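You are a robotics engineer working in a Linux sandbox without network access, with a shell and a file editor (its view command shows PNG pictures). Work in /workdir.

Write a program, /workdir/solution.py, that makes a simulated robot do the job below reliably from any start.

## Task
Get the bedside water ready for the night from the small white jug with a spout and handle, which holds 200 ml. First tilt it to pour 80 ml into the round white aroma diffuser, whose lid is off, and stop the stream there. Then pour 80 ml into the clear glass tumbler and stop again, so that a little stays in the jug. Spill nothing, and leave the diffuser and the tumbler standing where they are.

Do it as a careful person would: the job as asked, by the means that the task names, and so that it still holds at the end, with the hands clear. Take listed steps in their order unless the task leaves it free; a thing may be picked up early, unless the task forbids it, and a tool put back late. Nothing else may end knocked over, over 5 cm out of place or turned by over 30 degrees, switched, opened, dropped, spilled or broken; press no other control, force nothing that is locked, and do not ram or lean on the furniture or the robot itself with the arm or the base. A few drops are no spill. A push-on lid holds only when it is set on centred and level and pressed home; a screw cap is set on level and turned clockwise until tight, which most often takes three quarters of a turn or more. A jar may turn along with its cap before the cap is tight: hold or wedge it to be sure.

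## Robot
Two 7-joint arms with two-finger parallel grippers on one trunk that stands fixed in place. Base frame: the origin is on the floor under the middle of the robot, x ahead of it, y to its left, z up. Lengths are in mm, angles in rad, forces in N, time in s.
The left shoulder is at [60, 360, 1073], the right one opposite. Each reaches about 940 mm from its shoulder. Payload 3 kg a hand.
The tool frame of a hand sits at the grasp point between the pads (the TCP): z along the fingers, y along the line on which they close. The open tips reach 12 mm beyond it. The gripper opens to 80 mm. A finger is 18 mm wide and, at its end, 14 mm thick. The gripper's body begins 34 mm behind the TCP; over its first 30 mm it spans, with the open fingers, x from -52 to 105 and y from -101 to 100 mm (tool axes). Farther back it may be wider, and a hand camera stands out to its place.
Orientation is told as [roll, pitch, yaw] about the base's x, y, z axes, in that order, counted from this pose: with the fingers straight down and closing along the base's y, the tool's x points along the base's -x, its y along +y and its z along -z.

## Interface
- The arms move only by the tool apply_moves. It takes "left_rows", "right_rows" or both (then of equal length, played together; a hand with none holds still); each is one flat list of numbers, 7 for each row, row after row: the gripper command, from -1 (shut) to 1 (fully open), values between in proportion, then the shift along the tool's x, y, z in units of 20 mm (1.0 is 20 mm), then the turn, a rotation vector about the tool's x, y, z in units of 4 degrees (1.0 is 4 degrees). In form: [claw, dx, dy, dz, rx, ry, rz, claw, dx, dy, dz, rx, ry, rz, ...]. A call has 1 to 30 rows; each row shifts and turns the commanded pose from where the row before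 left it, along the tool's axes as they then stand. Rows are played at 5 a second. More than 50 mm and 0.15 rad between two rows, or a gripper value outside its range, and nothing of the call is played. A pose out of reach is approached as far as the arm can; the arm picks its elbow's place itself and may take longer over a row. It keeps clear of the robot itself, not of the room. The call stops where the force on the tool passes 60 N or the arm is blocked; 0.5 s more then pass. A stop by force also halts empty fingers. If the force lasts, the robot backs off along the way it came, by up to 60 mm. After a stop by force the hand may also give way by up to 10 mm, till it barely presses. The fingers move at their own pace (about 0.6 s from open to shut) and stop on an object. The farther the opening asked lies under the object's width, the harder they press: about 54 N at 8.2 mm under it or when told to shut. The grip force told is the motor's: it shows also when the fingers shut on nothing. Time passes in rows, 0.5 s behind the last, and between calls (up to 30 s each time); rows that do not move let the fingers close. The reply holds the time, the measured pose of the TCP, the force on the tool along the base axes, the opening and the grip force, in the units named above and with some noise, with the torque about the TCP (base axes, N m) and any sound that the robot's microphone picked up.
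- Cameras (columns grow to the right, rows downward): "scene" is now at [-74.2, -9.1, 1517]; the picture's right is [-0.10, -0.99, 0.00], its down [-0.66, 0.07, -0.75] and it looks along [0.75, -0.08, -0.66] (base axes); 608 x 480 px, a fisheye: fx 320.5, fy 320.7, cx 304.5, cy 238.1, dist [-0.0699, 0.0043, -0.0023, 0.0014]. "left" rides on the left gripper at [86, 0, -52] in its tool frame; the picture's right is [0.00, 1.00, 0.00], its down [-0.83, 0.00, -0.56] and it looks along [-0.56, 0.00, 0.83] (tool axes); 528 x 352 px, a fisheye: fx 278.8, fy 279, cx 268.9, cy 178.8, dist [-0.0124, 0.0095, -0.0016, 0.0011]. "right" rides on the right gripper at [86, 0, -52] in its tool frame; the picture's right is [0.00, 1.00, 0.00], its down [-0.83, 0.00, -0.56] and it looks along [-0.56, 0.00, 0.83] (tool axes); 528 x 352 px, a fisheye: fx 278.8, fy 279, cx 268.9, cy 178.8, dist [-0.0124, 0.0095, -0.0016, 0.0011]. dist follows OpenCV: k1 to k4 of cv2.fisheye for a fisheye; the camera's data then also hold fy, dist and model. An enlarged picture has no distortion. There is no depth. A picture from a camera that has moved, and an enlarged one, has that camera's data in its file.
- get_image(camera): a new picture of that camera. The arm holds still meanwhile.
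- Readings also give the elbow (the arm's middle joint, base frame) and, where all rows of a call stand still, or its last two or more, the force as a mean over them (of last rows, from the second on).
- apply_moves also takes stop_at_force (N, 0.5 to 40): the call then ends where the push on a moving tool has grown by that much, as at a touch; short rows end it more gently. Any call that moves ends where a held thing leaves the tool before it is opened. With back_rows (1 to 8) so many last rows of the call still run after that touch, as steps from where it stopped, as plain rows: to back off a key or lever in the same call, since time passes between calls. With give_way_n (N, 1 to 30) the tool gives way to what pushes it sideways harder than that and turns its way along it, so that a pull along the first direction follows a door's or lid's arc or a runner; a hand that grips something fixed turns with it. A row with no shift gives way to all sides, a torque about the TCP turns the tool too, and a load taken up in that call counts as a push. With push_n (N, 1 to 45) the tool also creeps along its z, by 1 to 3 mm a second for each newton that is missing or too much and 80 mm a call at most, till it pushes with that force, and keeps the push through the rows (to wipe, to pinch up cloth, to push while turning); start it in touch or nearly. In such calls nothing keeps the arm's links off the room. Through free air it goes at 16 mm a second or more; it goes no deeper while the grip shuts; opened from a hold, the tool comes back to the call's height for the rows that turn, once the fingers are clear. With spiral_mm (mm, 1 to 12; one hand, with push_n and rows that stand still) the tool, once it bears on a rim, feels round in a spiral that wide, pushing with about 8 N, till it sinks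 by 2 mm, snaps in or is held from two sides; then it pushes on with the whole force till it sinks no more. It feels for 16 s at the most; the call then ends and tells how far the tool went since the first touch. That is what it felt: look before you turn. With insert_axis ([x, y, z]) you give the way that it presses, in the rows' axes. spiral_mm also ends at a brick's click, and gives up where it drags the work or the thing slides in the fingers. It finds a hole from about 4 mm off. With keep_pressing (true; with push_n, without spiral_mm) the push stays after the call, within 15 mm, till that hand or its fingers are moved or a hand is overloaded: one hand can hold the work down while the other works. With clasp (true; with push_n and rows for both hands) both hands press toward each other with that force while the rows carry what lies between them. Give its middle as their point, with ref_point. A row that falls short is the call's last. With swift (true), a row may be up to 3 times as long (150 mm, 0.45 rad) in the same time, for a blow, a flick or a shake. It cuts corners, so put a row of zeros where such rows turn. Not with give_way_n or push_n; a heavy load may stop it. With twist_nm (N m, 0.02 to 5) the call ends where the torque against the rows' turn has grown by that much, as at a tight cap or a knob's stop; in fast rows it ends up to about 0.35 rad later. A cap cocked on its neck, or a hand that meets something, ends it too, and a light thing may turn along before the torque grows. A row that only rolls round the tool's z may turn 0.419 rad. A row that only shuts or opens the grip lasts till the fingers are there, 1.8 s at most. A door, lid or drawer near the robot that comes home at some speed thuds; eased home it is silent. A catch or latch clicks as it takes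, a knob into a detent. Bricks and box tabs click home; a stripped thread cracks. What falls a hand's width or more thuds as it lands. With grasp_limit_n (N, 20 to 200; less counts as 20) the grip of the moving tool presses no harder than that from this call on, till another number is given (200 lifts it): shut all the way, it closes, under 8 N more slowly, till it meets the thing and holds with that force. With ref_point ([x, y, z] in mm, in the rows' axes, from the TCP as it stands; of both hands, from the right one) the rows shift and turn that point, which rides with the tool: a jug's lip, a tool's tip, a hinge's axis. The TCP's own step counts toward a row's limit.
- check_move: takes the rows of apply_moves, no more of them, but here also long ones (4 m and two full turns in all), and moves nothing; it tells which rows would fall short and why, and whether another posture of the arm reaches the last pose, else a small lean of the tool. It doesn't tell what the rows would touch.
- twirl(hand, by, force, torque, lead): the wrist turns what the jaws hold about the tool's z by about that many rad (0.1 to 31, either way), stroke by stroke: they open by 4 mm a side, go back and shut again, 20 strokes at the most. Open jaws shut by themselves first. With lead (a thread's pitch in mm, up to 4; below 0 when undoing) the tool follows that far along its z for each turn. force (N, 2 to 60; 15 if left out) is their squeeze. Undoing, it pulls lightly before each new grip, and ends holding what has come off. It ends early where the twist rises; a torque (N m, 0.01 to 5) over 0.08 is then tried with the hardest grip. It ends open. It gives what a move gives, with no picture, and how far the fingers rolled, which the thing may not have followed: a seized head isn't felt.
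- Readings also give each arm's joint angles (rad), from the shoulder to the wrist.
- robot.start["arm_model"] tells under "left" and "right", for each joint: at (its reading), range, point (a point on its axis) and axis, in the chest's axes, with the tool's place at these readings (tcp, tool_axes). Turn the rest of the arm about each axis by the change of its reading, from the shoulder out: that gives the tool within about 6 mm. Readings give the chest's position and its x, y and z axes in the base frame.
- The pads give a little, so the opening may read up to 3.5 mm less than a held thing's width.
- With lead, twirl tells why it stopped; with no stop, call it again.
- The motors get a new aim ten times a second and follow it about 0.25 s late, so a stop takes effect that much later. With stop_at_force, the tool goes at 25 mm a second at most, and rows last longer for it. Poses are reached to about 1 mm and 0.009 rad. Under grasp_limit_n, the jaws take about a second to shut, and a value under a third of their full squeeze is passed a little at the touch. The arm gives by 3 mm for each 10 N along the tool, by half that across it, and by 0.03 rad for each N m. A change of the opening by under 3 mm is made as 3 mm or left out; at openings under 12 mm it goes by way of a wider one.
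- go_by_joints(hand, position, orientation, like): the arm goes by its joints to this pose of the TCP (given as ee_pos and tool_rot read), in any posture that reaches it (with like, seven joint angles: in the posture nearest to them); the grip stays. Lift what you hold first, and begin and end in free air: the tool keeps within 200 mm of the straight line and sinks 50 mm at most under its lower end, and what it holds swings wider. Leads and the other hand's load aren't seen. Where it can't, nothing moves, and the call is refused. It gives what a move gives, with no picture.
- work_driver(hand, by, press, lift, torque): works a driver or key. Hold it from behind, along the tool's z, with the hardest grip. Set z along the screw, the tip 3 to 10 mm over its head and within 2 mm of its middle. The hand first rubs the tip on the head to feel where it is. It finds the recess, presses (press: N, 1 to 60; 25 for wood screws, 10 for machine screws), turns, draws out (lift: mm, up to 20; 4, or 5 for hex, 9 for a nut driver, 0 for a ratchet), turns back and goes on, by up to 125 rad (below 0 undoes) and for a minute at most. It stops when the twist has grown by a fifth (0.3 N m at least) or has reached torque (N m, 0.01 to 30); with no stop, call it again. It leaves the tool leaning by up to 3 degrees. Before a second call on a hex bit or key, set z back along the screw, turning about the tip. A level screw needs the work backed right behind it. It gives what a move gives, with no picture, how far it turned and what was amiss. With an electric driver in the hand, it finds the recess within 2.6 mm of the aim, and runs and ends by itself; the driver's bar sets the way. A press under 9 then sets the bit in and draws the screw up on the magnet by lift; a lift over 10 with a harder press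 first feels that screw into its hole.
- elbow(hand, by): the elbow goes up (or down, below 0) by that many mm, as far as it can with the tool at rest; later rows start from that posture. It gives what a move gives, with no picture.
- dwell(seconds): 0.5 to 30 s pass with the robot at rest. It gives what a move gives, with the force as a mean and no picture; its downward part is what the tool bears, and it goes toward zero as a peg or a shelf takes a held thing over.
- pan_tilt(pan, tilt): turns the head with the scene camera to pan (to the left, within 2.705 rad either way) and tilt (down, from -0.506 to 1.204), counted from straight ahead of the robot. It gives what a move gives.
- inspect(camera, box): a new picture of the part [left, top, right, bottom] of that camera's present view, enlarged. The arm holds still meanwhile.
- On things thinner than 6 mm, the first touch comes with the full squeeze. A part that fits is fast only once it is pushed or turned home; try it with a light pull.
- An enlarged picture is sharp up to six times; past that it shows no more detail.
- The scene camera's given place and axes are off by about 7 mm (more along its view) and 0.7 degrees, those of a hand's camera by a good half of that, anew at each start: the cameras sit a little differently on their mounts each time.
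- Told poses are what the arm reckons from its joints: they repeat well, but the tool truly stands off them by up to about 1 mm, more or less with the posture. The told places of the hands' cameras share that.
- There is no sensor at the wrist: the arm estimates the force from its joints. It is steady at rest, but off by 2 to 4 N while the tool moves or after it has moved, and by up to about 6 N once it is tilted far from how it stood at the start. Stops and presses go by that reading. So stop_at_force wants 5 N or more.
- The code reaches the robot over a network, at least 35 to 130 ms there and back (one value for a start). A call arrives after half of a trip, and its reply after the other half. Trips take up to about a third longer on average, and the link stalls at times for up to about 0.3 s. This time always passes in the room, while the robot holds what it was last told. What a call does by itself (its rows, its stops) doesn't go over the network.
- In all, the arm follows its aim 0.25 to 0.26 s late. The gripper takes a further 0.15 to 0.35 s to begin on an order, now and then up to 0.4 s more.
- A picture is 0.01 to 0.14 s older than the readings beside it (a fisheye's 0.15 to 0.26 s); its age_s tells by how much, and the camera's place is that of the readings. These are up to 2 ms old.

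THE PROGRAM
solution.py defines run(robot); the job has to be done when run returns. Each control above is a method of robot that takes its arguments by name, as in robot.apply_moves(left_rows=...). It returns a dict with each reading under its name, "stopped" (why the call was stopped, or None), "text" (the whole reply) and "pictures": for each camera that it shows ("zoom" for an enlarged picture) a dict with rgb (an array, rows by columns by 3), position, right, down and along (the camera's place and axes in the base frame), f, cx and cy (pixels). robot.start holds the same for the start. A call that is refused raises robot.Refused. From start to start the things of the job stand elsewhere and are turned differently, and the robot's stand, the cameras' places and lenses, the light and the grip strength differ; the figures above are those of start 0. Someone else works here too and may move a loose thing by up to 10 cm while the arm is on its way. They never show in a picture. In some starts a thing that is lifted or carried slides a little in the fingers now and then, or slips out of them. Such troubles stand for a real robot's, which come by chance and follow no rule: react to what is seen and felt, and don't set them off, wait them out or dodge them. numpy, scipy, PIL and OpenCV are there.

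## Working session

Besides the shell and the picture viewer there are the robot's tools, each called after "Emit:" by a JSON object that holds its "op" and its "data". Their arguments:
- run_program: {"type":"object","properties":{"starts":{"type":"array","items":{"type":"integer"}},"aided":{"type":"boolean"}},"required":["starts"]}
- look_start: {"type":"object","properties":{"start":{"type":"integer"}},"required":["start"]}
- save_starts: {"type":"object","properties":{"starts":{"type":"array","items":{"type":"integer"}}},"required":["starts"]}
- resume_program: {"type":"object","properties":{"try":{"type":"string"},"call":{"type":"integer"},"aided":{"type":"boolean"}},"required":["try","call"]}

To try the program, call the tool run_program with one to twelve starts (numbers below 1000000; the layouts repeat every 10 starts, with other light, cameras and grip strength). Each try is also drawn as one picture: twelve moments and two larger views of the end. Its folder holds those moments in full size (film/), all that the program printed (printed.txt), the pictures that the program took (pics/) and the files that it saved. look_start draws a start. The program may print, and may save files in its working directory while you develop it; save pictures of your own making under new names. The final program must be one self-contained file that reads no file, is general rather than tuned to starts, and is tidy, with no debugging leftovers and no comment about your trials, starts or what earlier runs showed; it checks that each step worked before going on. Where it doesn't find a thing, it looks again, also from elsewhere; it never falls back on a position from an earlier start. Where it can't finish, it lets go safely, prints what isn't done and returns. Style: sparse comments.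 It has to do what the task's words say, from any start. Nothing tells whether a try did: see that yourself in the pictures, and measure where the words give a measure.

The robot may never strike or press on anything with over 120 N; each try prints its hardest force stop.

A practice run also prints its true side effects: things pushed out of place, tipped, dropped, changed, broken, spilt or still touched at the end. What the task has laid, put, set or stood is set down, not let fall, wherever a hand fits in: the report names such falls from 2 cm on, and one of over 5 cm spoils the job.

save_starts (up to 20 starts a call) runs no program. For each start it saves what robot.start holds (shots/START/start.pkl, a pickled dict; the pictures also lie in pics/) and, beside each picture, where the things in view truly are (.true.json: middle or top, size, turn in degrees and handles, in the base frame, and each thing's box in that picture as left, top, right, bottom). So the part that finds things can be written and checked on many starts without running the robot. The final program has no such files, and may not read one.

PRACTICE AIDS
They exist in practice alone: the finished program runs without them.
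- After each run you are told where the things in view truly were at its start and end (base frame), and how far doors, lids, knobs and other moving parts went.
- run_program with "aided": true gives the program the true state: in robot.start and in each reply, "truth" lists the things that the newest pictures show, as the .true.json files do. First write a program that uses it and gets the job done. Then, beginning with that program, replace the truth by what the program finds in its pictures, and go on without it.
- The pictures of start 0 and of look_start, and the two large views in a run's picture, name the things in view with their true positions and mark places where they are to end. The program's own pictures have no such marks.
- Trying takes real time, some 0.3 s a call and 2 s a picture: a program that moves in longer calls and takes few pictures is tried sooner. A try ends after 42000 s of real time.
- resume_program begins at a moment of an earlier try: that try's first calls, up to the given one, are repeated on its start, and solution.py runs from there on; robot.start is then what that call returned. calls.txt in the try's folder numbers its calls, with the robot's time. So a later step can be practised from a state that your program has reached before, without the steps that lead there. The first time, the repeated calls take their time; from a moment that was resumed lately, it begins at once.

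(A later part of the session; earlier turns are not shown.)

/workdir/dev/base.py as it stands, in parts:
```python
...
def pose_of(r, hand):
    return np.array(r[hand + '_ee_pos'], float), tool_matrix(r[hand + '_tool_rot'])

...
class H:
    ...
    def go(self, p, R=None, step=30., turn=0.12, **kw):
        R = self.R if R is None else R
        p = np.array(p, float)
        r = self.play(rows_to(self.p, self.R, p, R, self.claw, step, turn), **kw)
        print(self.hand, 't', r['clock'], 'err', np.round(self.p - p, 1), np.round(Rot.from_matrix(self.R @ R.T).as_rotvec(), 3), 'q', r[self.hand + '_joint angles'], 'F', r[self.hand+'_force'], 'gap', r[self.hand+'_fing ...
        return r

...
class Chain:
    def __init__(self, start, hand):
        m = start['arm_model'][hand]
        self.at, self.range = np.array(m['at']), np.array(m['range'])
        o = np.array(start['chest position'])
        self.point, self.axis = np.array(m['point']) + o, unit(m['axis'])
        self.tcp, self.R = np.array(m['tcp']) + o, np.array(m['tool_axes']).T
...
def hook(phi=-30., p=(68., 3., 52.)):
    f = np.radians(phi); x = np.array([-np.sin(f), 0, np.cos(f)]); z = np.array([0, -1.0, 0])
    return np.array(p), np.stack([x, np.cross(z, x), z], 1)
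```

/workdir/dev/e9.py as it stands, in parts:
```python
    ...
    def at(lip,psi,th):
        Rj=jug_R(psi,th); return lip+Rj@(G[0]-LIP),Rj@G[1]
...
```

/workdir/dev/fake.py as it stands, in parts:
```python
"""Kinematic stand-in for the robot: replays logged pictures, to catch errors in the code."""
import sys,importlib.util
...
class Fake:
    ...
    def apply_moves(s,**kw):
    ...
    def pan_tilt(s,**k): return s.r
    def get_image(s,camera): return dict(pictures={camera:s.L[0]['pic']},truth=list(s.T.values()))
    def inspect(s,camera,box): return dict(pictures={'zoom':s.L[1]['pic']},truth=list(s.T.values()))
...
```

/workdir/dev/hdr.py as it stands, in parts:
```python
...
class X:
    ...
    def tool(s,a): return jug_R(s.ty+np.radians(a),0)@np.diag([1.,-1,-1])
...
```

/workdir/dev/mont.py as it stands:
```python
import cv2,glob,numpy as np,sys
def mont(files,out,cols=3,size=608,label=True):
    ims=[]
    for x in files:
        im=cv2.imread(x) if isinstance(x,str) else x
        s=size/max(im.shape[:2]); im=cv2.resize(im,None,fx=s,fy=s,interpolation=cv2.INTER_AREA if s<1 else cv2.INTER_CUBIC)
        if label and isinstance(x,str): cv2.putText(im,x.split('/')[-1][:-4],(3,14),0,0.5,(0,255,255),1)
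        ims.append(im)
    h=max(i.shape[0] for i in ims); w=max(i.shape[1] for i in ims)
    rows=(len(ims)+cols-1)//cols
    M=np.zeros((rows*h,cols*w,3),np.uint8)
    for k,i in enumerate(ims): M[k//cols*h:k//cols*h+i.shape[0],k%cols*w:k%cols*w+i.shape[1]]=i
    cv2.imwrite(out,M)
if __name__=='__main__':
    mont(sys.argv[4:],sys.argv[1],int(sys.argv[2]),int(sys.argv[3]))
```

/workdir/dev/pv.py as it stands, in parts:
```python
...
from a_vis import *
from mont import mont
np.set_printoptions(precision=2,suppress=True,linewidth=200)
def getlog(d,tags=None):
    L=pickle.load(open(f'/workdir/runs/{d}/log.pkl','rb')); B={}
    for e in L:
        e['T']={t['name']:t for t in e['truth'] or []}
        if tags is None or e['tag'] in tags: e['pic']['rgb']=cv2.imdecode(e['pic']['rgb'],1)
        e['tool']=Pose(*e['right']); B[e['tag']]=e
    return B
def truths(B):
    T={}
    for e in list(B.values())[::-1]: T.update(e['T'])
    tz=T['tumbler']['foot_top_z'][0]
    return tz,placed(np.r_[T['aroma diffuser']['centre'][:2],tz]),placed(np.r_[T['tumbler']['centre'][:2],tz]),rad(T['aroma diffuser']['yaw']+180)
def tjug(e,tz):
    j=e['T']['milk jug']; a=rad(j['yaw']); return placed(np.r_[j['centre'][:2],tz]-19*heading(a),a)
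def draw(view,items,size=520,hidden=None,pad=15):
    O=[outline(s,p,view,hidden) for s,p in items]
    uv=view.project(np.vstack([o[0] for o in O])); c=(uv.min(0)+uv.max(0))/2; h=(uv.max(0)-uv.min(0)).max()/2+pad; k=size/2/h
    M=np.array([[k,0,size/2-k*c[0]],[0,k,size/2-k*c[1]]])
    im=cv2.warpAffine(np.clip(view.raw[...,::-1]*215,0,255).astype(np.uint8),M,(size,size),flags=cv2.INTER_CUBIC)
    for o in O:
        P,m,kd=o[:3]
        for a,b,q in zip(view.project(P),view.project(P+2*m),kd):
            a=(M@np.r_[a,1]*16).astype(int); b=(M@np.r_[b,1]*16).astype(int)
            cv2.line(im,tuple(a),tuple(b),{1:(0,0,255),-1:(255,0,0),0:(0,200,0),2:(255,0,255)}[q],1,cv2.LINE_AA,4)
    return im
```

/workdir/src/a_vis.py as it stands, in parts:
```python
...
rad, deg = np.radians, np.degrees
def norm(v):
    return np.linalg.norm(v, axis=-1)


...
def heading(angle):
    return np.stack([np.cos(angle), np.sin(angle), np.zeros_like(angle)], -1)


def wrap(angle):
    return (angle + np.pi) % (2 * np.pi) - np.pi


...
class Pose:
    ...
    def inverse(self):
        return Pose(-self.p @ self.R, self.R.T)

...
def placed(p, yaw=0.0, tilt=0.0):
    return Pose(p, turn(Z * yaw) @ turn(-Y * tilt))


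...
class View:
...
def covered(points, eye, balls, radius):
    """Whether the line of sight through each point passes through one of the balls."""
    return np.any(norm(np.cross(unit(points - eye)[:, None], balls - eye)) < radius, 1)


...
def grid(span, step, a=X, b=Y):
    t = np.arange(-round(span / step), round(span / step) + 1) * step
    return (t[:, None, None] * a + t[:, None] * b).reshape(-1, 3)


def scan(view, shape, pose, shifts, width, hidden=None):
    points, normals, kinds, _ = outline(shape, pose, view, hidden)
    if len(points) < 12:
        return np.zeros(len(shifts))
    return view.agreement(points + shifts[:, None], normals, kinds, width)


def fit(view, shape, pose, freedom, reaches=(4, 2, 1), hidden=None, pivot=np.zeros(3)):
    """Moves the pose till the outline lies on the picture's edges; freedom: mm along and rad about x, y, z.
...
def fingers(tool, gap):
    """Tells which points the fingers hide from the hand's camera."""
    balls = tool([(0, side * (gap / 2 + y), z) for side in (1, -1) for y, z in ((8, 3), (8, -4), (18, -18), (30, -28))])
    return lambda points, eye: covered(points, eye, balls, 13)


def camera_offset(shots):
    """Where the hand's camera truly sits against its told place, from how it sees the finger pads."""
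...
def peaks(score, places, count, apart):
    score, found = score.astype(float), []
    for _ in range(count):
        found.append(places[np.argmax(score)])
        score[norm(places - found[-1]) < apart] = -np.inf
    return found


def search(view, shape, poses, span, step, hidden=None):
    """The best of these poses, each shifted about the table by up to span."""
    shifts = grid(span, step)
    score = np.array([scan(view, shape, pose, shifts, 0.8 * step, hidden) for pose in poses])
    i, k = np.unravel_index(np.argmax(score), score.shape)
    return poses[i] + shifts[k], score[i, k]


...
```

View /workdir/pics/q2.png

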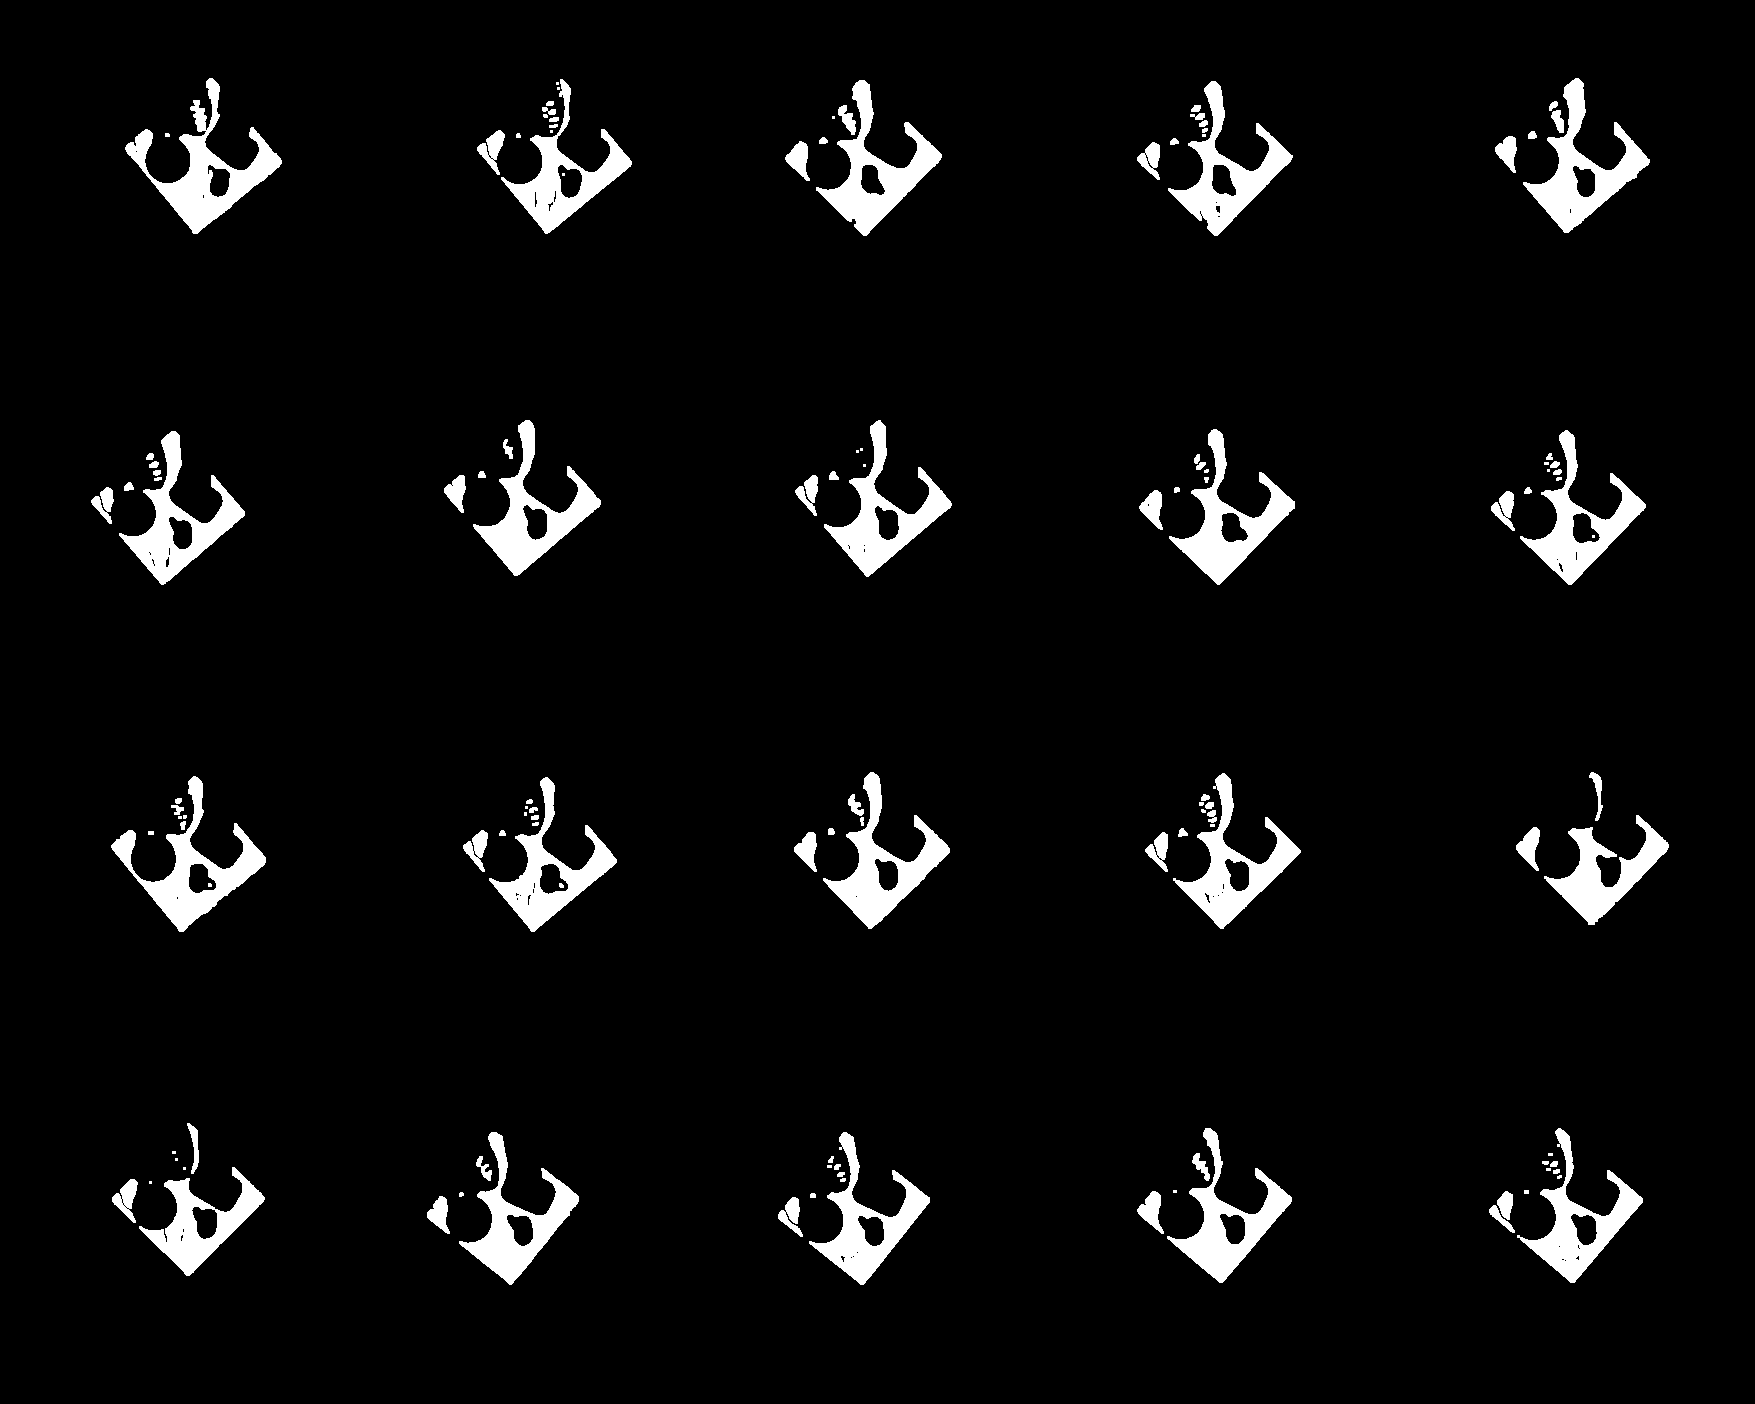

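```bash
cd /workdir/dev && cat > q3.py <<'E'
from pv import *
ims=[]
tags=['G2:right','P20:right','P54:right','T40:right','T80:right','Tend:right','P20:scene:zoom','Pend:scene:zoom','T40:scene:zoom']
for s in (21,26):
    B=getlog(f'014_start{s}',tags)
    ims+=[B[t]['pic']['rgb'][...,::-1] for t in tags]
ims=ims[:6]+ims[9:15]
mont(ims,'/workdir/pics/q3.png',3,528)
ims=[]
for s in (21,26):
    B=getlog(f'014_start{s}',tags)
    ims+=[B[t]['pic']['rgb'][...,::-1] for t in tags[6:]]
mont(ims,'/workdir/pics/q3b.png',3,500)
E
OMP_NUM_THREADS=1 python q3.py
```

```text
(no output)
```

View /workdir/pics/q3.png

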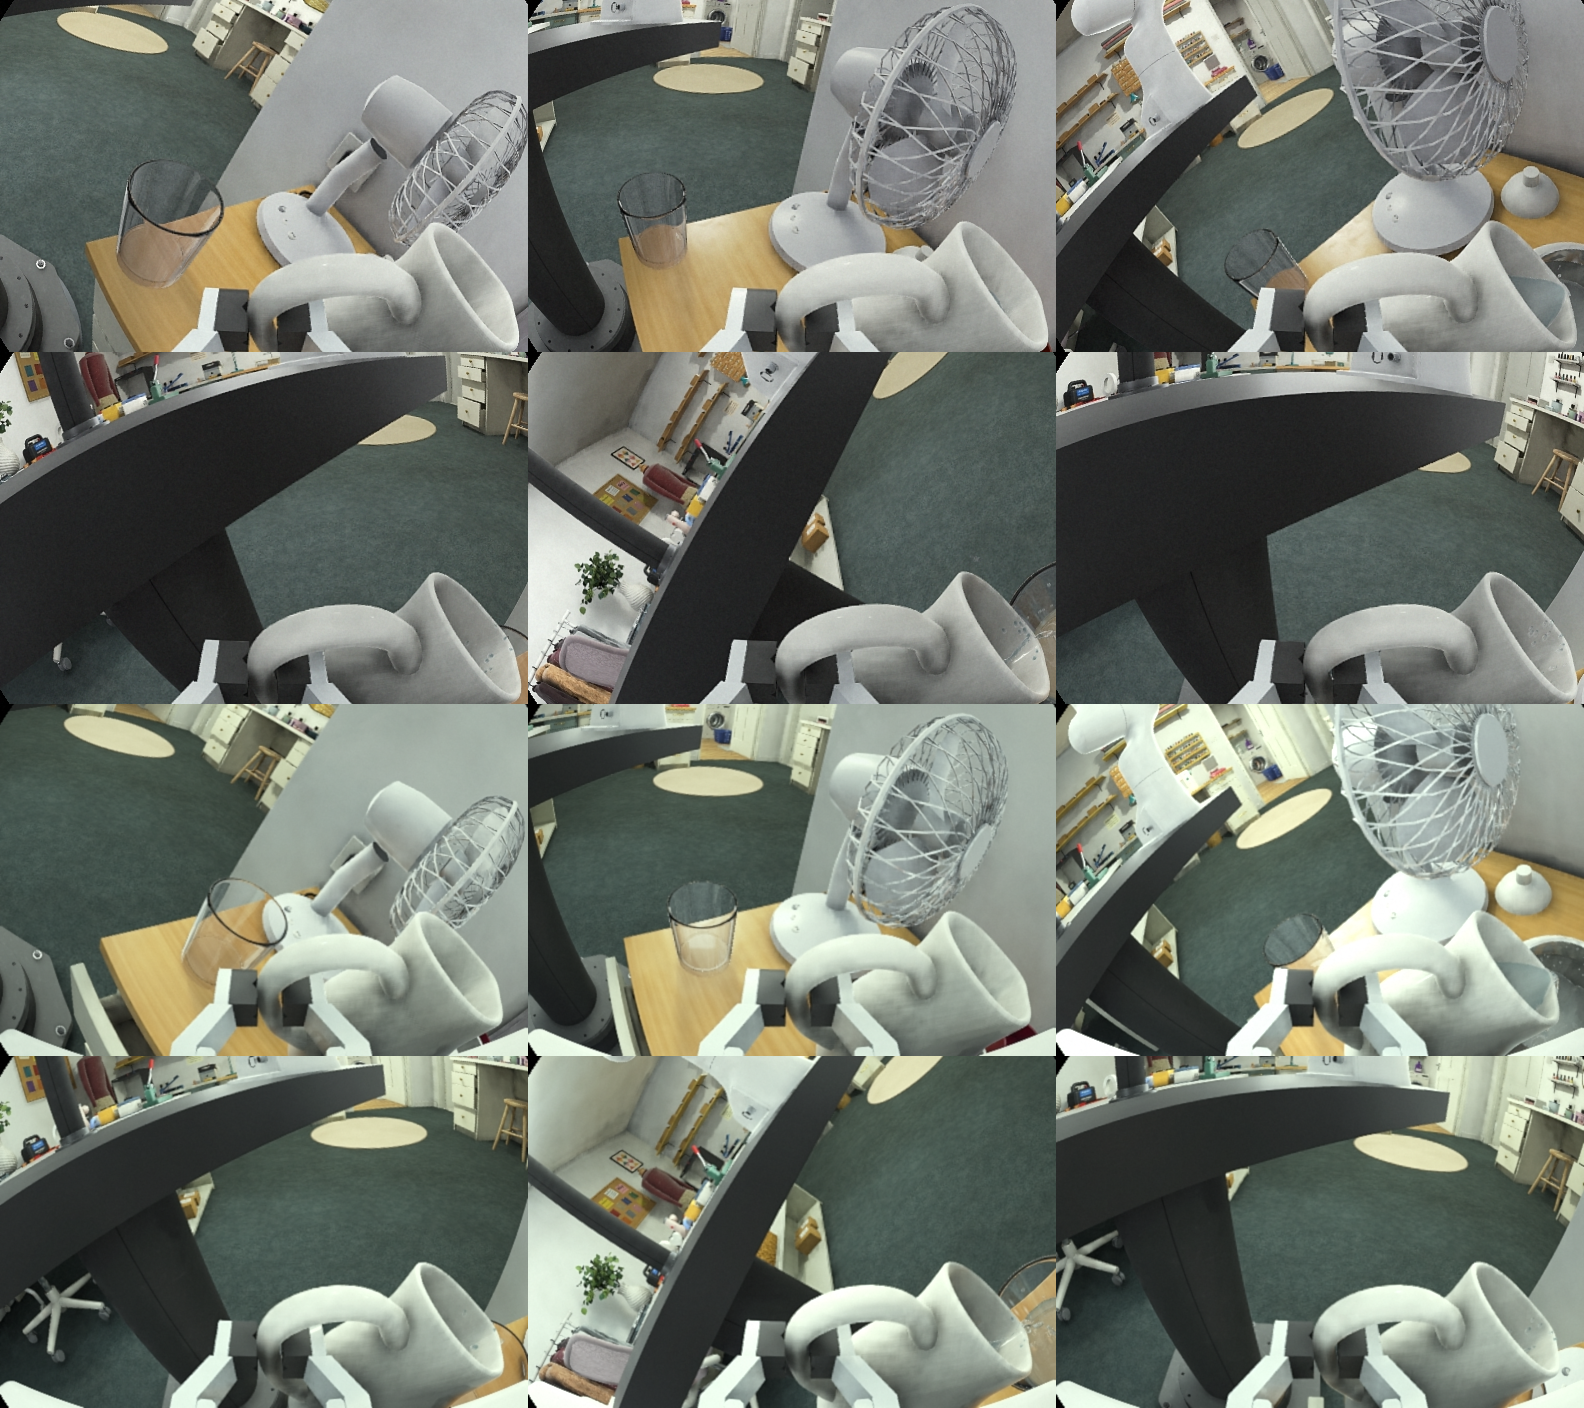

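View /workdir/pics/q3b.png

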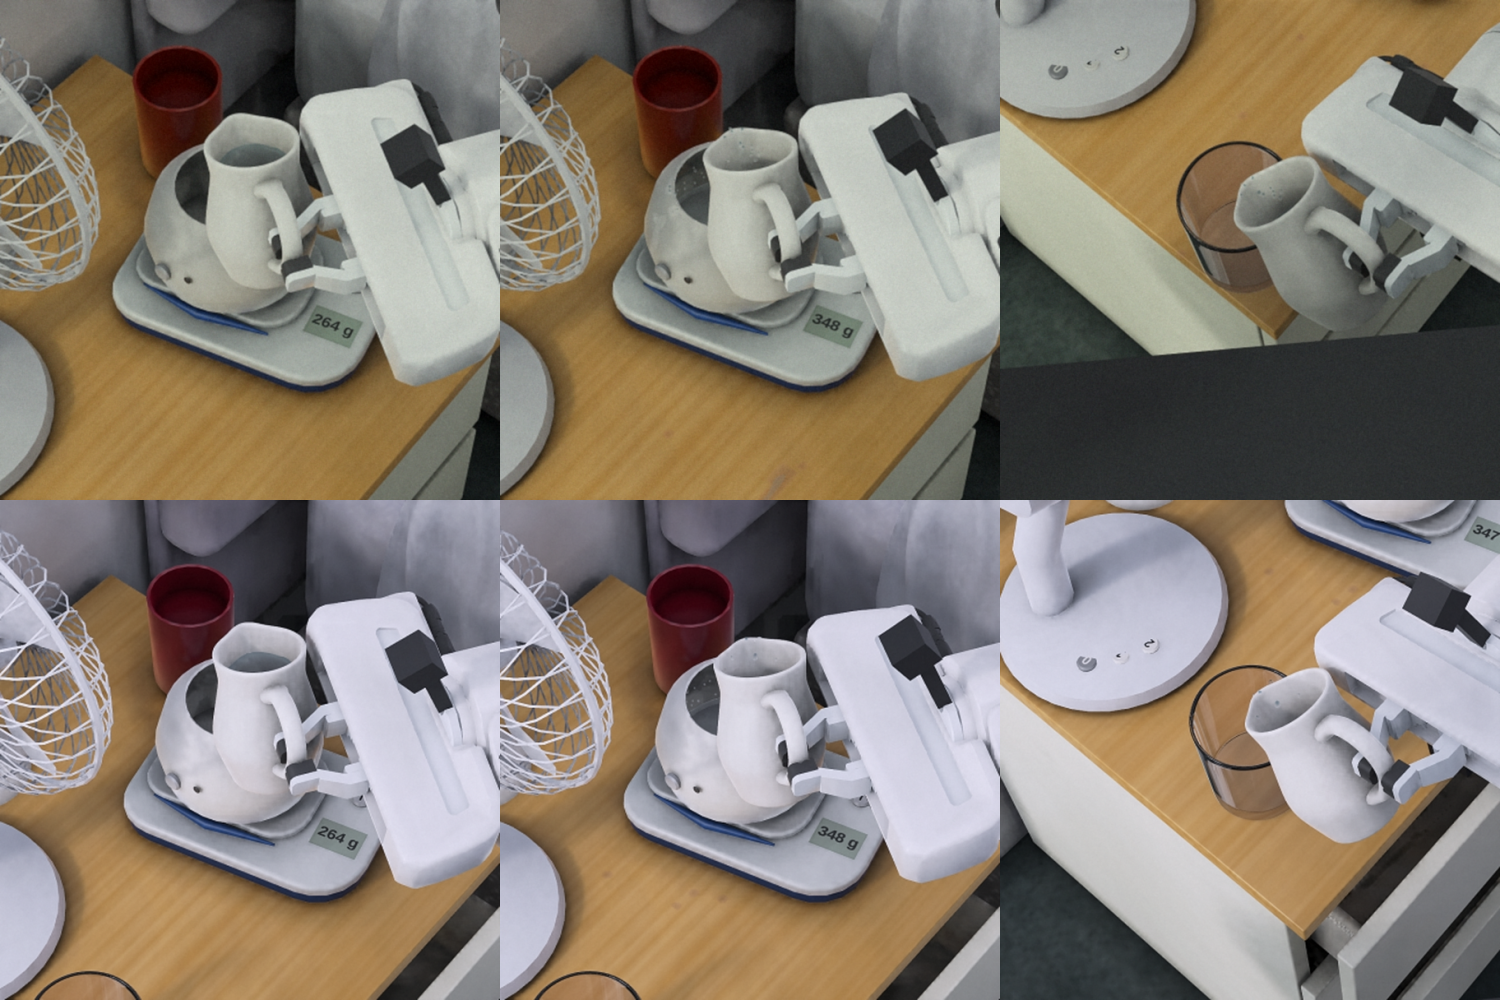

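```bash
cd /workdir/dev && python - <<'E'
import json,glob
f=glob.glob('/workdir/shots/3/pics/*scene*true.json')[0]
print(open(f).read()[:1800].replace('\n',' ').replace('  ',''))
E
cat > q4.py <<'E'
from pv import *
def locate(view, shape, guess, span, swing=0.0, rise=0.0, hidden=None):
    step = 2 + span / 90
    shifts = grid(span, step)
    starts = [placed(guess.p + h * Z, guess.yaw + a) for a in spread(swing, 0.52) for h in spread(rise, 10)]
    score = np.array([scan(view, shape, pose, shifts, 0.8 * step, hidden) for pose in starts])
    best=peaks_i(score.max(0), shifts, 3, 8+span/10)
    found = [fit(view, shape, starts[np.argmax(score[:, k])] + shifts[k], [6, 6, rise, 0, 0, swing], (8, 5, 3, 2, 1), hidden) for k in best]
    locate.all=[(round(norm(f[0].p-found[0][0].p)),round(f[1],2)) for f in found]
    return max(found, key=lambda f: f[1])
def spread(span, step): return np.arange(-round(span / step), round(span / step) + 1) * step
def peaks_i(score, places, count, apart):
    score, found = score.astype(float), []
    for _ in range(count):
        found.append(np.argmax(score))
        score[norm(places - places[found[-1]]) < apart] = -np.inf
    return found
def load(tool,jug):
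    balls=np.vstack([jug([(0,0,25),(0,0,50),(0,0,80),(40,0,60)]),tool([(0,y,-68) for y in range(-75,76,30)])])
    return lambda points, eye: covered(points, eye, balls, 42)
if __name__=='__main__':
  for s in range(20,30):
    B=getlog(f'014_start{s}',['park:scene','table:scene:zoom','A:right','B:right','D:right','P20:scene:zoom','T40:scene:zoom'])
    tz,D,G,ty=truths(B); J=tjug(B['park:scene'],tz); F=placed(D.p,ty)*Pose([97,229,0])
    v=View(B['table:scene:zoom']['pic']); mid=placed(np.r_[F([-68,-125,0])[:2],500])
    off=camera_offset([(View(B[t]['pic']),B[t]['tool'],B[t]['gap']) for t in ('A:right','B:right')])
    print(s)
    for name,shape,true,tag in (('J',jug_shape,J,'A'),('D',diffuser_shape,D,'B'),('G',tumbler_shape,G,'A')):
        t=time.time()
        P,q=locate(v,shape,mid,270,np.pi*(name=='J')); a=locate.all
        e=B[tag+':right']; hv=View(e['pic'],e['tool'].R@off)
        P2,q2=locate(hv,shape,P+(bias if name=='G' else 0),24,.1*(name=='J'),20*(name!='G'),fingers(e['tool'],e['gap']))
        bias=P2.p-P.p
        out=''
        if name!='J':
            e=B[('P20' if name=='D' else 'T40')+':scene:zoom']; vv=View(e['pic'],bias)
            from base import hook
            jug=e['tool']*Pose(*hook()).inverse(); h=load(e['tool'],jug)
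            P3,q3=fit(vv,shape,P2,[4,4,0,0,0,0],hidden=h)
            fa=[fit(vv,shape,P2+d*heading(a_),[4,4,0,0,0,0],hidden=h)[1] for d in(15,30,50) for a_ in np.arange(8)*.785]
            out=f'check {(P3.p-P2.p)[:2]} {q3:.2f} false {max(fa):.2f}'
        print('  ',name,round(q,2),a[1:],'hand',P2.p-true.p,round(deg(wrap(P2.yaw-true.yaw)),1),round(q2,2),out)
E
OMP_NUM_THREADS=1 python q4.py
```

```text
{"time_s": 0.0, "things": [{"name": "milk jug", "centre": [477.0, -36.0, 549.0], "size": [115.0, 75.0, 100.0], "yaw": 41.0, "tilt": 0, "foot_top_z": [499.0, 599.0], "handles": [[517.0, -1.0, 563.0]], "box": [336, 230, 361, 264]}, {"name": "aroma diffuser", "centre": [654.0, -86.0, 575.0], "size": [128.0, 125.0, 90.0], "yaw": -139.0, "tilt": 0, "foot_top_z": [530.0, 620.0], "box": [348, 186, 383, 221]}, {"name": "tumbler", "centre": [402.0, 70.0, 545.0], "size": [80.0, 78.0, 92.0], "yaw": -81.0, "tilt": 0, "foot_top_z": [499.0, 591.0], "box": [300, 244, 326, 277]}, {"name": "fan head", "centre": [629.0, 108.0, 721.0], "handles": [[641.0, 94.0, 837.0]], "moves": "turns", "axis": [-0.75, -0.66, 0.0], "pivot": [578.0, 166.0, 689.0], "now": -0.0, "shut_open": [0.0, 25.0], "box": [276, 141, 343, 204]}, {"name": "fan rotor", "centre": [641.0, 94.0, 721.0], "moves": "turns", "axis": [0.66, -0.75, 0.0], "pivot": [641.0, 94.0, 721.0], "now": -0.0, "shut_open": [0.0, 360.0], "box": [300, 148, 336, 201]}, {"name": "desk fan plug", "centre": [652.0, 296.0, 590.0], "size": [36.0, 40.0, 43.0], "yaw": -49.0, "tilt": 90, "foot_top_z": [570.0, 610.0], "box": [259, 183, 271, 197]}, {"name": "desk fan", "centre": [576.0, 150.0, 588.0], "size": [180.0, 180.0, 177.0], "yaw": 41.0, "tilt": 0, "foot_top_z": [499.0, 677.0], "box": [275, 197, 323, 242]}, {"name": "fan off button", "centre": [520.0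, 168.0, 523.0], "handles": [[520.0, 168.0, 525.0]], "moves": "slides", "axis": [0.0, 0.0, -1.0], "now": -0.0, "shut_open": [0.0, 3.0]}, {"name": "fan low button", "centre": [522.0, 143.0, 523.0], "handles": [[522.0, 143.0, 525.0]], "moves": "slides", "axis": [0.0, 0.0, -1.0], "now": -0.0, "shut_open": [0.0, 3.0]}, {"name": "fan high button", "centre": [528.0, 122.0, 523.0], "handles": [[528.0, 122.0, 5
20
   J 0.7 [(59, 0.34), (219, 0.31)] hand [ 0.92  0.3  -1.57] 136.8 0.61 
   D 0.93 [(146, 0.49), (208, 0.29)] hand [-2.4  -2.48  0.27] 0.0 0.9 check [0.21 0.33] 0.80 false 0.30Traceback (most recent call last):
  File "/workdir/dev/q4.py", line 36, in <module>
    e=B[('P20' if name=='D' else 'T40')+':scene:zoom']; vv=View(e['pic'],bias)
      ~^^^^^^^^^^^^^^^^^^^^^^^^^^^^^^^^^^^^^^^^^^^^^^^
KeyError: 'T40:scene:zoom'
```

```bash
cd /workdir/dev && python - <<'E'
import json,glob
for s in range(20):
    f=glob.glob(f'/workdir/shots/{s}/pics/*scene*true.json')[0]
    print(s,[(t['name'][-14:],t['now'],t['shut_open'][1]) for t in json.load(open(f))['things'] if 'drawer' in t['name'] and 'now' in t and abs(t['centre'][1])<400],end='; ')
E
python - <<'E'
s=open('q4.py').read()
a=s.index('def locate'); b=s.index('def spread')
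s=s[:a]+'''def locate(view, shape, guess, span, swing=0.0, rise=0.0, hidden=None):
    shifts = grid(span, 4.5)
    score = np.max([scan(view, shape, placed(guess.p, guess.yaw + a), shifts, 3.6, hidden) for a in spread(swing, rad(36))], 0)
    found = []
    for shift in peaks(score, shifts, 3, 20):
        poses = [placed(guess.p + shift + h * Z, guess.yaw + a) for a in spread(swing, rad(12)) for h in spread(rise, 8)]
        pose = search(view, shape, poses, 10, 2, hidden)[0]
        found.append(fit(view, shape, pose, [6, 6, rise, 0, 0, min(swing, 0.2)], (5, 3, 2, 1), hidden))
    locate.all=[(round(norm(f[0].p-found[0][0].p)),round(f[1],2)) for f in found]
    return max(found, key=lambda f: f[1])
'''+s[b:]
s=s.replace("if name!='J':","if name=='D' or (name=='G' and 'T40:scene:zoom' in B):").replace("20*(name!='G')","16*(name!='G')")
open('q4.py','w').write(s)
E
OMP_NUM_THREADS=1 python q4.py
```

```text
0 []; 1 []; 2 []; 3 []; 4 []; 5 []; 6 []; 7 []; 8 []; 9 []; 10 []; 11 []; 12 []; 13 []; 14 []; 15 []; 16 []; 17 []; 18 []; 19 []; 20
   J 0.92 [(61, 0.4), (218, 0.29)] hand [ 0.17 -0.31  0.28] -0.7 0.97 
   D 0.93 [(146, 0.51), (0, 0.93)] hand [-0.94 -1.34 -1.38] 0.0 0.9 check [0.11 0.31] 0.83 false 0.27
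   G 0.86 [(206, 0.39), (124, 0.32)] hand [ 0.29  0.08 -1.38] 0.0 0.82 
21
   J 0.91 [(210, 0.54), (195, 0.28)] hand [-0.32 -0.2   2.02] -0.4 0.97 
   D 0.93 [(162, 0.42), (183, 0.28)] hand [0.97 0.51 0.76] 0.0 0.93 check [-0.03  0.09] 0.77 false 0.42
   G 0.9 [(237, 0.44), (100, 0.46)] hand [0.75 1.9  0.76] 0.0 0.91 check [-0.16 -0.39] 0.97 false 0.38
22
   J 0.91 [(241, 0.46), (70, 0.35)] hand [ 0.07  0.68 -0.76] 0.1 0.97 
   D 0.96 [(167, 0.42), (237, 0.29)] hand [-1.1  -1.1   0.03] 0.0 0.91 check [-0.24 -0.47] 0.73 false 0.36
   G 0.96 [(218, 0.32), (135, 0.33)] hand [-1.37 -1.23  0.03] 0.0 0.81 check [-0.24 -0.78] 0.77 false 0.30
23
   J 0.66 [(261, 0.43), (69, 0.39)] hand [-0.93  1.39  1.03] -15.0 0.77 
   D 0.84 [(168, 0.38), (159, 0.4)] hand [1.8  0.32 3.34] 0.0 0.94 check [0.33 0.99] 0.76 false 0.41
   G 0.97 [(233, 0.42), (331, 0.42)] hand [-2.4  -1.17  3.34] 0.0 0.77 
24
   J 0.95 [(218, 0.49), (267, 0.45)] hand [-0.25 -1.99  0.28] 0.2 0.97 
   D 0.94 [(158, 0.45), (191, 0.28)] hand [ 1.15 -0.61  2.81] 0.0 0.92 check [0.34 0.05] 0.77 false 0.33
   G 0.9 [(351, 0.58), (222, 0.38)] hand [-1.01 -3.46  2.81] 0.0 0.8 check [-0.21 -0.64] 0.96 false 0.24
25
   J 0.97 [(202, 0.29), (184, 0.28)] hand [-1.37 -2.26  1.83] 0.1 0.96 
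   D 0.98 [(155, 0.46), (254, 0.37)] hand [ 1.05 -0.37  1.4 ] 0.0 0.92 check [-0.25 -0.32] 0.80 false 0.36
   G 0.97 [(213, 0.42), (121, 0.34)] hand [-1.07 -1.23  1.4 ] 0.0 0.83 check [-0.49 -1.05] 0.94 false 0.32
26
   J 0.92 [(58, 0.28), (248, 0.46)] hand [-0.81 -1.21  0.37] 0.1 0.97 
   D 0.94 [(136, 0.49), (161, 0.46)] hand [-1.27 -3.6  -0.26] 0.0 0.94 check [-0.1   0.07] 0.74 false 0.41
   G 0.94 [(206, 0.35), (120, 0.35)] hand [-2.28 -2.28 -0.26] 0.0 0.79 check [-0.24 -0.63] 0.93 false 0.35
27
   J 0.96 [(59, 0.38), (211, 0.35)] hand [1.11 1.09 1.  ] -0.2 0.94 
   D 0.98 [(0, 0.98), (145, 0.45)] hand [0.43 0.27 1.54] 0.0 0.93 check [-0.37 -0.67] 0.85 false 0.37
   G 0.92 [(211, 0.41), (114, 0.39)] hand [-0.22  0.57  1.54] 0.0 0.94 check [-0.59 -0.9 ] 1.00 false 0.40
28
   J 0.94 [(206, 0.38), (316, 0.5)] hand [-0.22 -2.23  0.35] -0.6 0.95 
   D 0.98 [(81, 0.19), (204, 0.3)] hand [ 0.01 -1.75 -0.73] 0.0 0.91 check [ 0.18 -0.36] 0.79 false 0.50
   G 0.91 [(217, 0.44), (132, 0.35)] hand [-0.86 -2.58 -0.73] 0.0 0.78 
29
   J 0.95 [(239, 0.41), (64, 0.39)] hand [-0.07  1.01 -0.88] -0.3 0.98 
   D 0.95 [(151, 0.4), (331, 0.28)] hand [-1.35  1.28 -0.01] 0.0 0.93 check [ 0.44 -0.25] 0.85 false 0.44
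   G 0.91 [(209, 0.4), (128, 0.27)] hand [-0.68  0.14 -0.01] 0.0 0.86 check [-0.15 -0.59] 0.99 false 0.29
```

```bash
cd /workdir && cp src/a_vis.py dev/a_vis_old.py && cat > src/a_vis.py <<'E'
"""Pours 80 ml from the jug into the aroma diffuser, then 80 ml into the tumbler.

The things are found by laying their outlines on the pictures. The right hand moves the jug by its neck to
the table's front, takes it by the handle, pours by the scale under the diffuser and by the jug's tilt, and
puts the jug back. Lengths are in mm, amounts in ml.
"""
import cv2
import numpy as np
from scipy.interpolate import CubicSpline
from scipy.spatial.transform import Rotation

X, Y, Z = np.eye(3)
ZERO = np.zeros(3)
rad = np.radians


def norm(v):
    return np.linalg.norm(v, axis=-1)


def unit(v):
    return v / (norm(v)[..., None] + 1e-12)


def dot(a, b):
    return np.sum(a * b, axis=-1)


def heading(angle):
    return np.stack([np.cos(angle), np.sin(angle), np.zeros_like(angle)], -1)


def wrap(angle):
    return (angle + np.pi) % (2 * np.pi) - np.pi


def turn(vector):
    return Rotation.from_rotvec(vector).as_matrix()


def turn_of(matrix):
    return Rotation.from_matrix(matrix).as_rotvec()


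def spread(span, step):
    return np.arange(-round(span / step), round(span / step) + 1) * step


def grid(span, step, a=X, b=Y):
    t = spread(span, step)
    return (t[:, None, None] * a + t[:, None] * b).reshape(-1, 3)


class Pose:
    def __init__(self, p, R=np.eye(3)):
        self.p, self.R = np.array(p, float), np.array(R, float)

    def __call__(self, points):
        return self.p + np.asarray(points, float) @ self.R.T

    def __mul__(self, other):
        return Pose(self(other.p), self.R @ other.R)

    def __add__(self, shift):
        return Pose(self.p + shift, self.R)

    def inverse(self):
        return Pose(-self.p @ self.R, self.R.T)

    def near(self, other, distance, angle):
        return norm(self.p - other.p) < distance and norm(turn_of(self.R.T @ other.R)) < angle

    @property
    def yaw(self):
        return np.arctan2(-self.R[0, 1], self.R[1, 1])

    @property
    def tilt(self):
        return np.arctan2(self.R[2, 0], self.R[2, 2])


def placed(p, yaw=0.0, tilt=0.0):
    return Pose(p, turn(Z * yaw) @ turn(-Y * tilt))


# ---------------------------------------------------------------- pictures

PALE, DARK, ANY, LINE = 1, -1, 0, 2     # kinds of edge: pale inside, dark inside, any step, dark line


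class View:
    def __init__(self, picture, offset=ZERO):
        self.pos = np.array(picture['position'], float) + offset
        u, _, vt = np.linalg.svd([picture['right'], picture['down'], picture['along']])
        self.axes = u @ vt
        self.f = np.array([picture['f'], picture.get('fy', picture['f'])], float)
        self.centre = np.array([picture['cx'], picture['cy']], float)
        self.dist = picture['dist'] if picture.get('model') == 'fisheye' else None
        self.raw = np.array(picture['rgb'], np.float32)
        self.raw /= np.percentile(self.raw[::6, ::6], 95)
        self.size = np.array(self.raw.shape[1::-1])
        self.blurred = {}

    def project(self, points):
        q = (points - self.pos) @ self.axes.T
        if self.dist is None:
            return q[..., :2] / np.maximum(q[..., 2:], 1.0) * self.f + self.centre
        r = np.hypot(q[..., 0], q[..., 1]) + 1e-9
        t = np.arctan2(r, q[..., 2])
        scale = t * np.polyval([*self.dist[::-1], 1.0], t * t) / r
        return q[..., :2] * scale[..., None] * self.f + self.centre

    def shows(self, points, margin=4):
        uv = self.project(points)
        return np.all((uv > margin) & (uv < self.size - margin), -1)

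    def pixel(self, point):
        """Width of a pixel at that point."""
        return float(norm(point - self.pos) / self.f[0])

    def colour(self, points, blur=0.7):
        blur = round(blur, 1)
        if blur not in self.blurred:
            self.blurred[blur] = cv2.GaussianBlur(self.raw, (0, 0), blur)
        uv = self.project(points).astype(np.float32).reshape(1, -1, 2)
        parts = [cv2.remap(self.blurred[blur], uv[:, i:i + 30000], None, cv2.INTER_LINEAR,
                           borderMode=cv2.BORDER_REPLICATE) for i in range(0, uv.shape[1], 30000)]
        return np.hstack(parts).reshape(points.shape)

    def contrast(self, points, normals, kinds, width):
        """How strongly the picture shows an edge of the given kind at each point."""
        pixel = self.pixel(points.reshape(-1, 3).mean(0))
        width = max(width, pixel)
        side = normals * np.where(kinds == LINE, 1.5 + 1.5 * width, width)[:, None]
        blur = 0.7 * width / pixel
        inner, outer = self.colour(points - side, blur), self.colour(points + side, blur)
        step = inner - outer
        found = np.where(kinds * step[..., 2] >= 0, norm(step), 0)
        if np.any(kinds == LINE):
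            dip = (inner + outer - 2 * self.colour(points, blur)).mean(-1) - 0.7 * np.abs(step.mean(-1))
            found = np.where(kinds == LINE, np.maximum(dip, 0), found)
        return found


# ---------------------------------------------------------------- shapes
# A shape maps an eye in the thing's frame to a list of edges: points, outward normals, kind, which are seen.
# Origins lie on the table, the jug's x points to its handle, and profiles are (radius, height).

JUG_WALL = np.array([(25.5, 0), (31.9, 15), (37.45, 36), (35.75, 52), (31.9, 68), (29.8, 82), (31.3, 98)])
HANDLE = np.array([(35.8, 86.2), (46.5, 88.7), (57.2, 86.5), (66.2, 80.2), (71.1, 71.2), (71.7, 63.1),
                   (68.8, 54.8), (61.8, 43.8), (52.4, 34.5), (40, 28)])
GLOBE = np.array([(55.9, 44), (62.9, 70), (60.5, 96), (45.6, 120)])
GLASS = np.array([(34.5, 0), (39.5, 90)])


def spline(profile):
    return CubicSpline(profile[:, 1], profile[:, 0])


def ring(radius, height, kind, eye):
    out = heading(np.linspace(0, 2 * np.pi, 90, endpoint=False))
    points = radius * out + height * Z
    return points, unit(np.cross(np.cross(Z, out), eye - points)), kind, np.ones(90, bool)


def flanks(profile, kind, eye, n=160):
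    z = np.linspace(profile[0, 1] + 2, profile[-1, 1] - 2, n)
    wall = spline(profile)
    r, slope = wall(z), wall(z, 1)
    cosine = (r + slope * (eye[2] - z)) / np.hypot(eye[0], eye[1])
    apart = np.arccos(np.clip(cosine, -1, 1))
    out = heading(np.arctan2(eye[1], eye[0]) + np.r_[apart, -apart])
    z, r, slope = (np.tile(a, 2)[:, None] for a in (z, r, slope))
    return r * out + z * Z, unit(out - slope * Z), kind, np.tile(np.abs(cosine) < 1, 2)


def meets_jug(points, direction):
    q = points[:, None] + unit(direction)[:, None] * np.arange(0, 130, 4.0)[:, None]
    wall = np.interp(q[..., 2], JUG_WALL[:, 1], JUG_WALL[:, 0], left=0, right=0)
    return np.any(np.hypot(q[..., 0], q[..., 1]) < wall - 0.5, 1)


def screen(balls, radius):
    """Tells for which points the line of sight passes through one of the balls."""
    return lambda points, eye: np.any(norm(np.cross(unit(points - eye)[:, None], balls - eye)) < radius, 1)


def jug_rim(angle):
    radius = 29.7 + 7.4 * np.exp(-(angle / 0.34) ** 2)
    return 99.7 * Z - radius[:, None] * heading(angle)


def jug_shape(eye, kind=PALE):
    points, out, _, seen = flanks(JUG_WALL, kind, eye)
    seen &= ~meets_jug(points, eye - points) & ((points[:, 2] < 80) | (points[:, 0] > -22))
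    edges = [(points, out, kind, seen)]

    angle = np.linspace(-np.pi, np.pi, 90, endpoint=False)
    rim = jug_rim(angle)
    sight = unit(rim - eye)
    out = unit(np.cross(sight, jug_rim(angle + 0.01) - jug_rim(angle - 0.01)))
    near_side = dot(sight[:, :2], rim[:, :2]) < 0
    edges.append((rim + 1.7 * out, out, kind, ~meets_jug(rim + 4 * out, sight)))
    edges.append((rim - 1.7 * out, out, DARK, meets_jug(rim - 3 * out + 8 * sight, sight) & near_side))

    curve = CubicSpline(np.arange(len(HANDLE)), np.insert(HANDLE, 1, 0, 1))
    s = np.linspace(0.4, len(HANDLE) - 1.2, 60)
    line, along = curve(s), unit(curve(s, 1))
    strap = np.array([4.45, 6.6, 4.45])
    for side in (1, -1):
        out = side * unit(np.cross(along, eye - line))
        points = line + strap * unit(strap * out)
        free = ~meets_jug(points + out, eye - points) & ~meets_jug(points + out, points - eye)
        edges.append((points, out, kind, free))
    handle = screen(line, 6.2)
    return [(p, n, k, seen & ~handle(p + 3 * n, eye)) for p, n, k, seen in edges]


def held_jug_shape(eye):
    return jug_shape(eye, ANY)


def diffuser_shape(eye):
    return [flanks(GLOBE, PALE, eye), ring(38.8, 122, DARK, eye)]


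def tumbler_shape(eye):
    return [flanks(GLASS, ANY, eye, 18), ring(39.1, 91.6, LINE, eye)]


def water_shape(level):
    return lambda eye: [ring(spline(GLASS)(level) - 2.5, level, DARK, eye)]


def display_shape(eye):
    t = np.linspace(-0.85, 0.85, 12)[:, None]
    sides = [(out + t * np.cross(Z, out)) * [19, 12.75, 0] for out in (X, Y, -X, -Y)]
    return [(p, unit(np.cross(p[1] - p[0], eye - p)), DARK, np.ones(12, bool)) for p in sides]


def pads_shape(gap):
    sides = np.array([((9.45, 9.5, -6.75), (9.45, 9.5, 9.15)), ((9.45, 9.5, 9.15), (9.45, 0, 9.15)),
                      ((-6.6, 0, -6.75), (-6.6, 7.85, -6.75)), ((-6.6, 7.85, -6.75), (9.45, 7.85, -6.75))])

    def shape(eye):
        edges = []
        for sign in (1, -1):
            for a, b in (sides + Y * gap / 2) * [1, sign, 1]:
                points = a + np.linspace(0.2, 0.8, 8)[:, None] * (b - a)
                edges.append((points, sign * unit(np.cross(b - a, eye - points)), DARK, np.ones(8, bool)))
        return edges
    return shape


def behind_fingers(tool, gap):
    balls = [(0, side * (gap / 2 + y), z) for side in (1, -1) for y, z in ((8, 3), (8, -4), (18, -18), (30, -28))]
    return screen(tool(balls), 13)


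def behind_load(tool, jug):
    hand = tool([(0, y, -68) for y in range(-75, 76, 30)])
    return screen(np.vstack([hand, jug([(0, 0, 25), (0, 0, 50), (0, 0, 80), (40, 0, 60)])]), 42)


# ---------------------------------------------------------------- finding things

def outline(view, shape, pose, hidden):
    edges = shape(pose.inverse()(view.pos))
    points = pose(np.vstack([e[0] for e in edges]))
    normals = np.vstack([e[1] for e in edges]) @ pose.R.T
    kinds = np.concatenate([np.full(len(e[0]), e[2]) for e in edges])
    length = np.cumsum(norm(np.cross(np.diff(points, axis=0, prepend=0), unit(points - view.pos))))
    spaced = np.diff(length // (0.5 + 2.5 * view.pixel(pose.p)), prepend=-1) > 0
    seen = np.concatenate([e[3] for e in edges]) & spaced & view.shows(points)
    if hidden is not None:
        seen &= ~hidden(points, view.pos)
    return points[seen], normals[seen], kinds[seen]


def scan(view, shape, pose, shifts, width, hidden=None):
    """How well the outline agrees with the picture after each shift."""
    points, normals, kinds = outline(view, shape, pose, hidden)
    if len(points) < 12:
        return np.zeros(len(shifts))
    found = view.contrast(points + shifts[:, None], normals, kinds, width)
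    return np.mean(found / (found + 0.15), -1)


def search(view, shape, poses, span, step, hidden=None):
    """The poses, each shifted over the table to where it agrees most; the best comes first."""
    shifts = grid(span, step)
    score = np.array([scan(view, shape, pose, shifts, 0.8 * step, hidden) for pose in poses])
    return [poses[i] + shifts[np.argmax(score[i])] for i in np.argsort(-score.max(1))]


def peaks(score, places, count, apart):
    score, found = score.astype(float), []
    for _ in range(count):
        found.append(places[np.argmax(score)])
        score[norm(places - found[-1]) < apart] = -np.inf
    return found


def nearest_edges(view, points, normals, kinds, reach):
    """Offset along each normal to the best edge within reach, and that edge's strength."""
    step = max(view.pixel(points.mean(0)) / 2, reach / 12)
    t = spread(reach + 1.5 * step, step)
    found = view.contrast(points + t[:, None, None] * normals, normals, kinds, max(step, 0.4)).T
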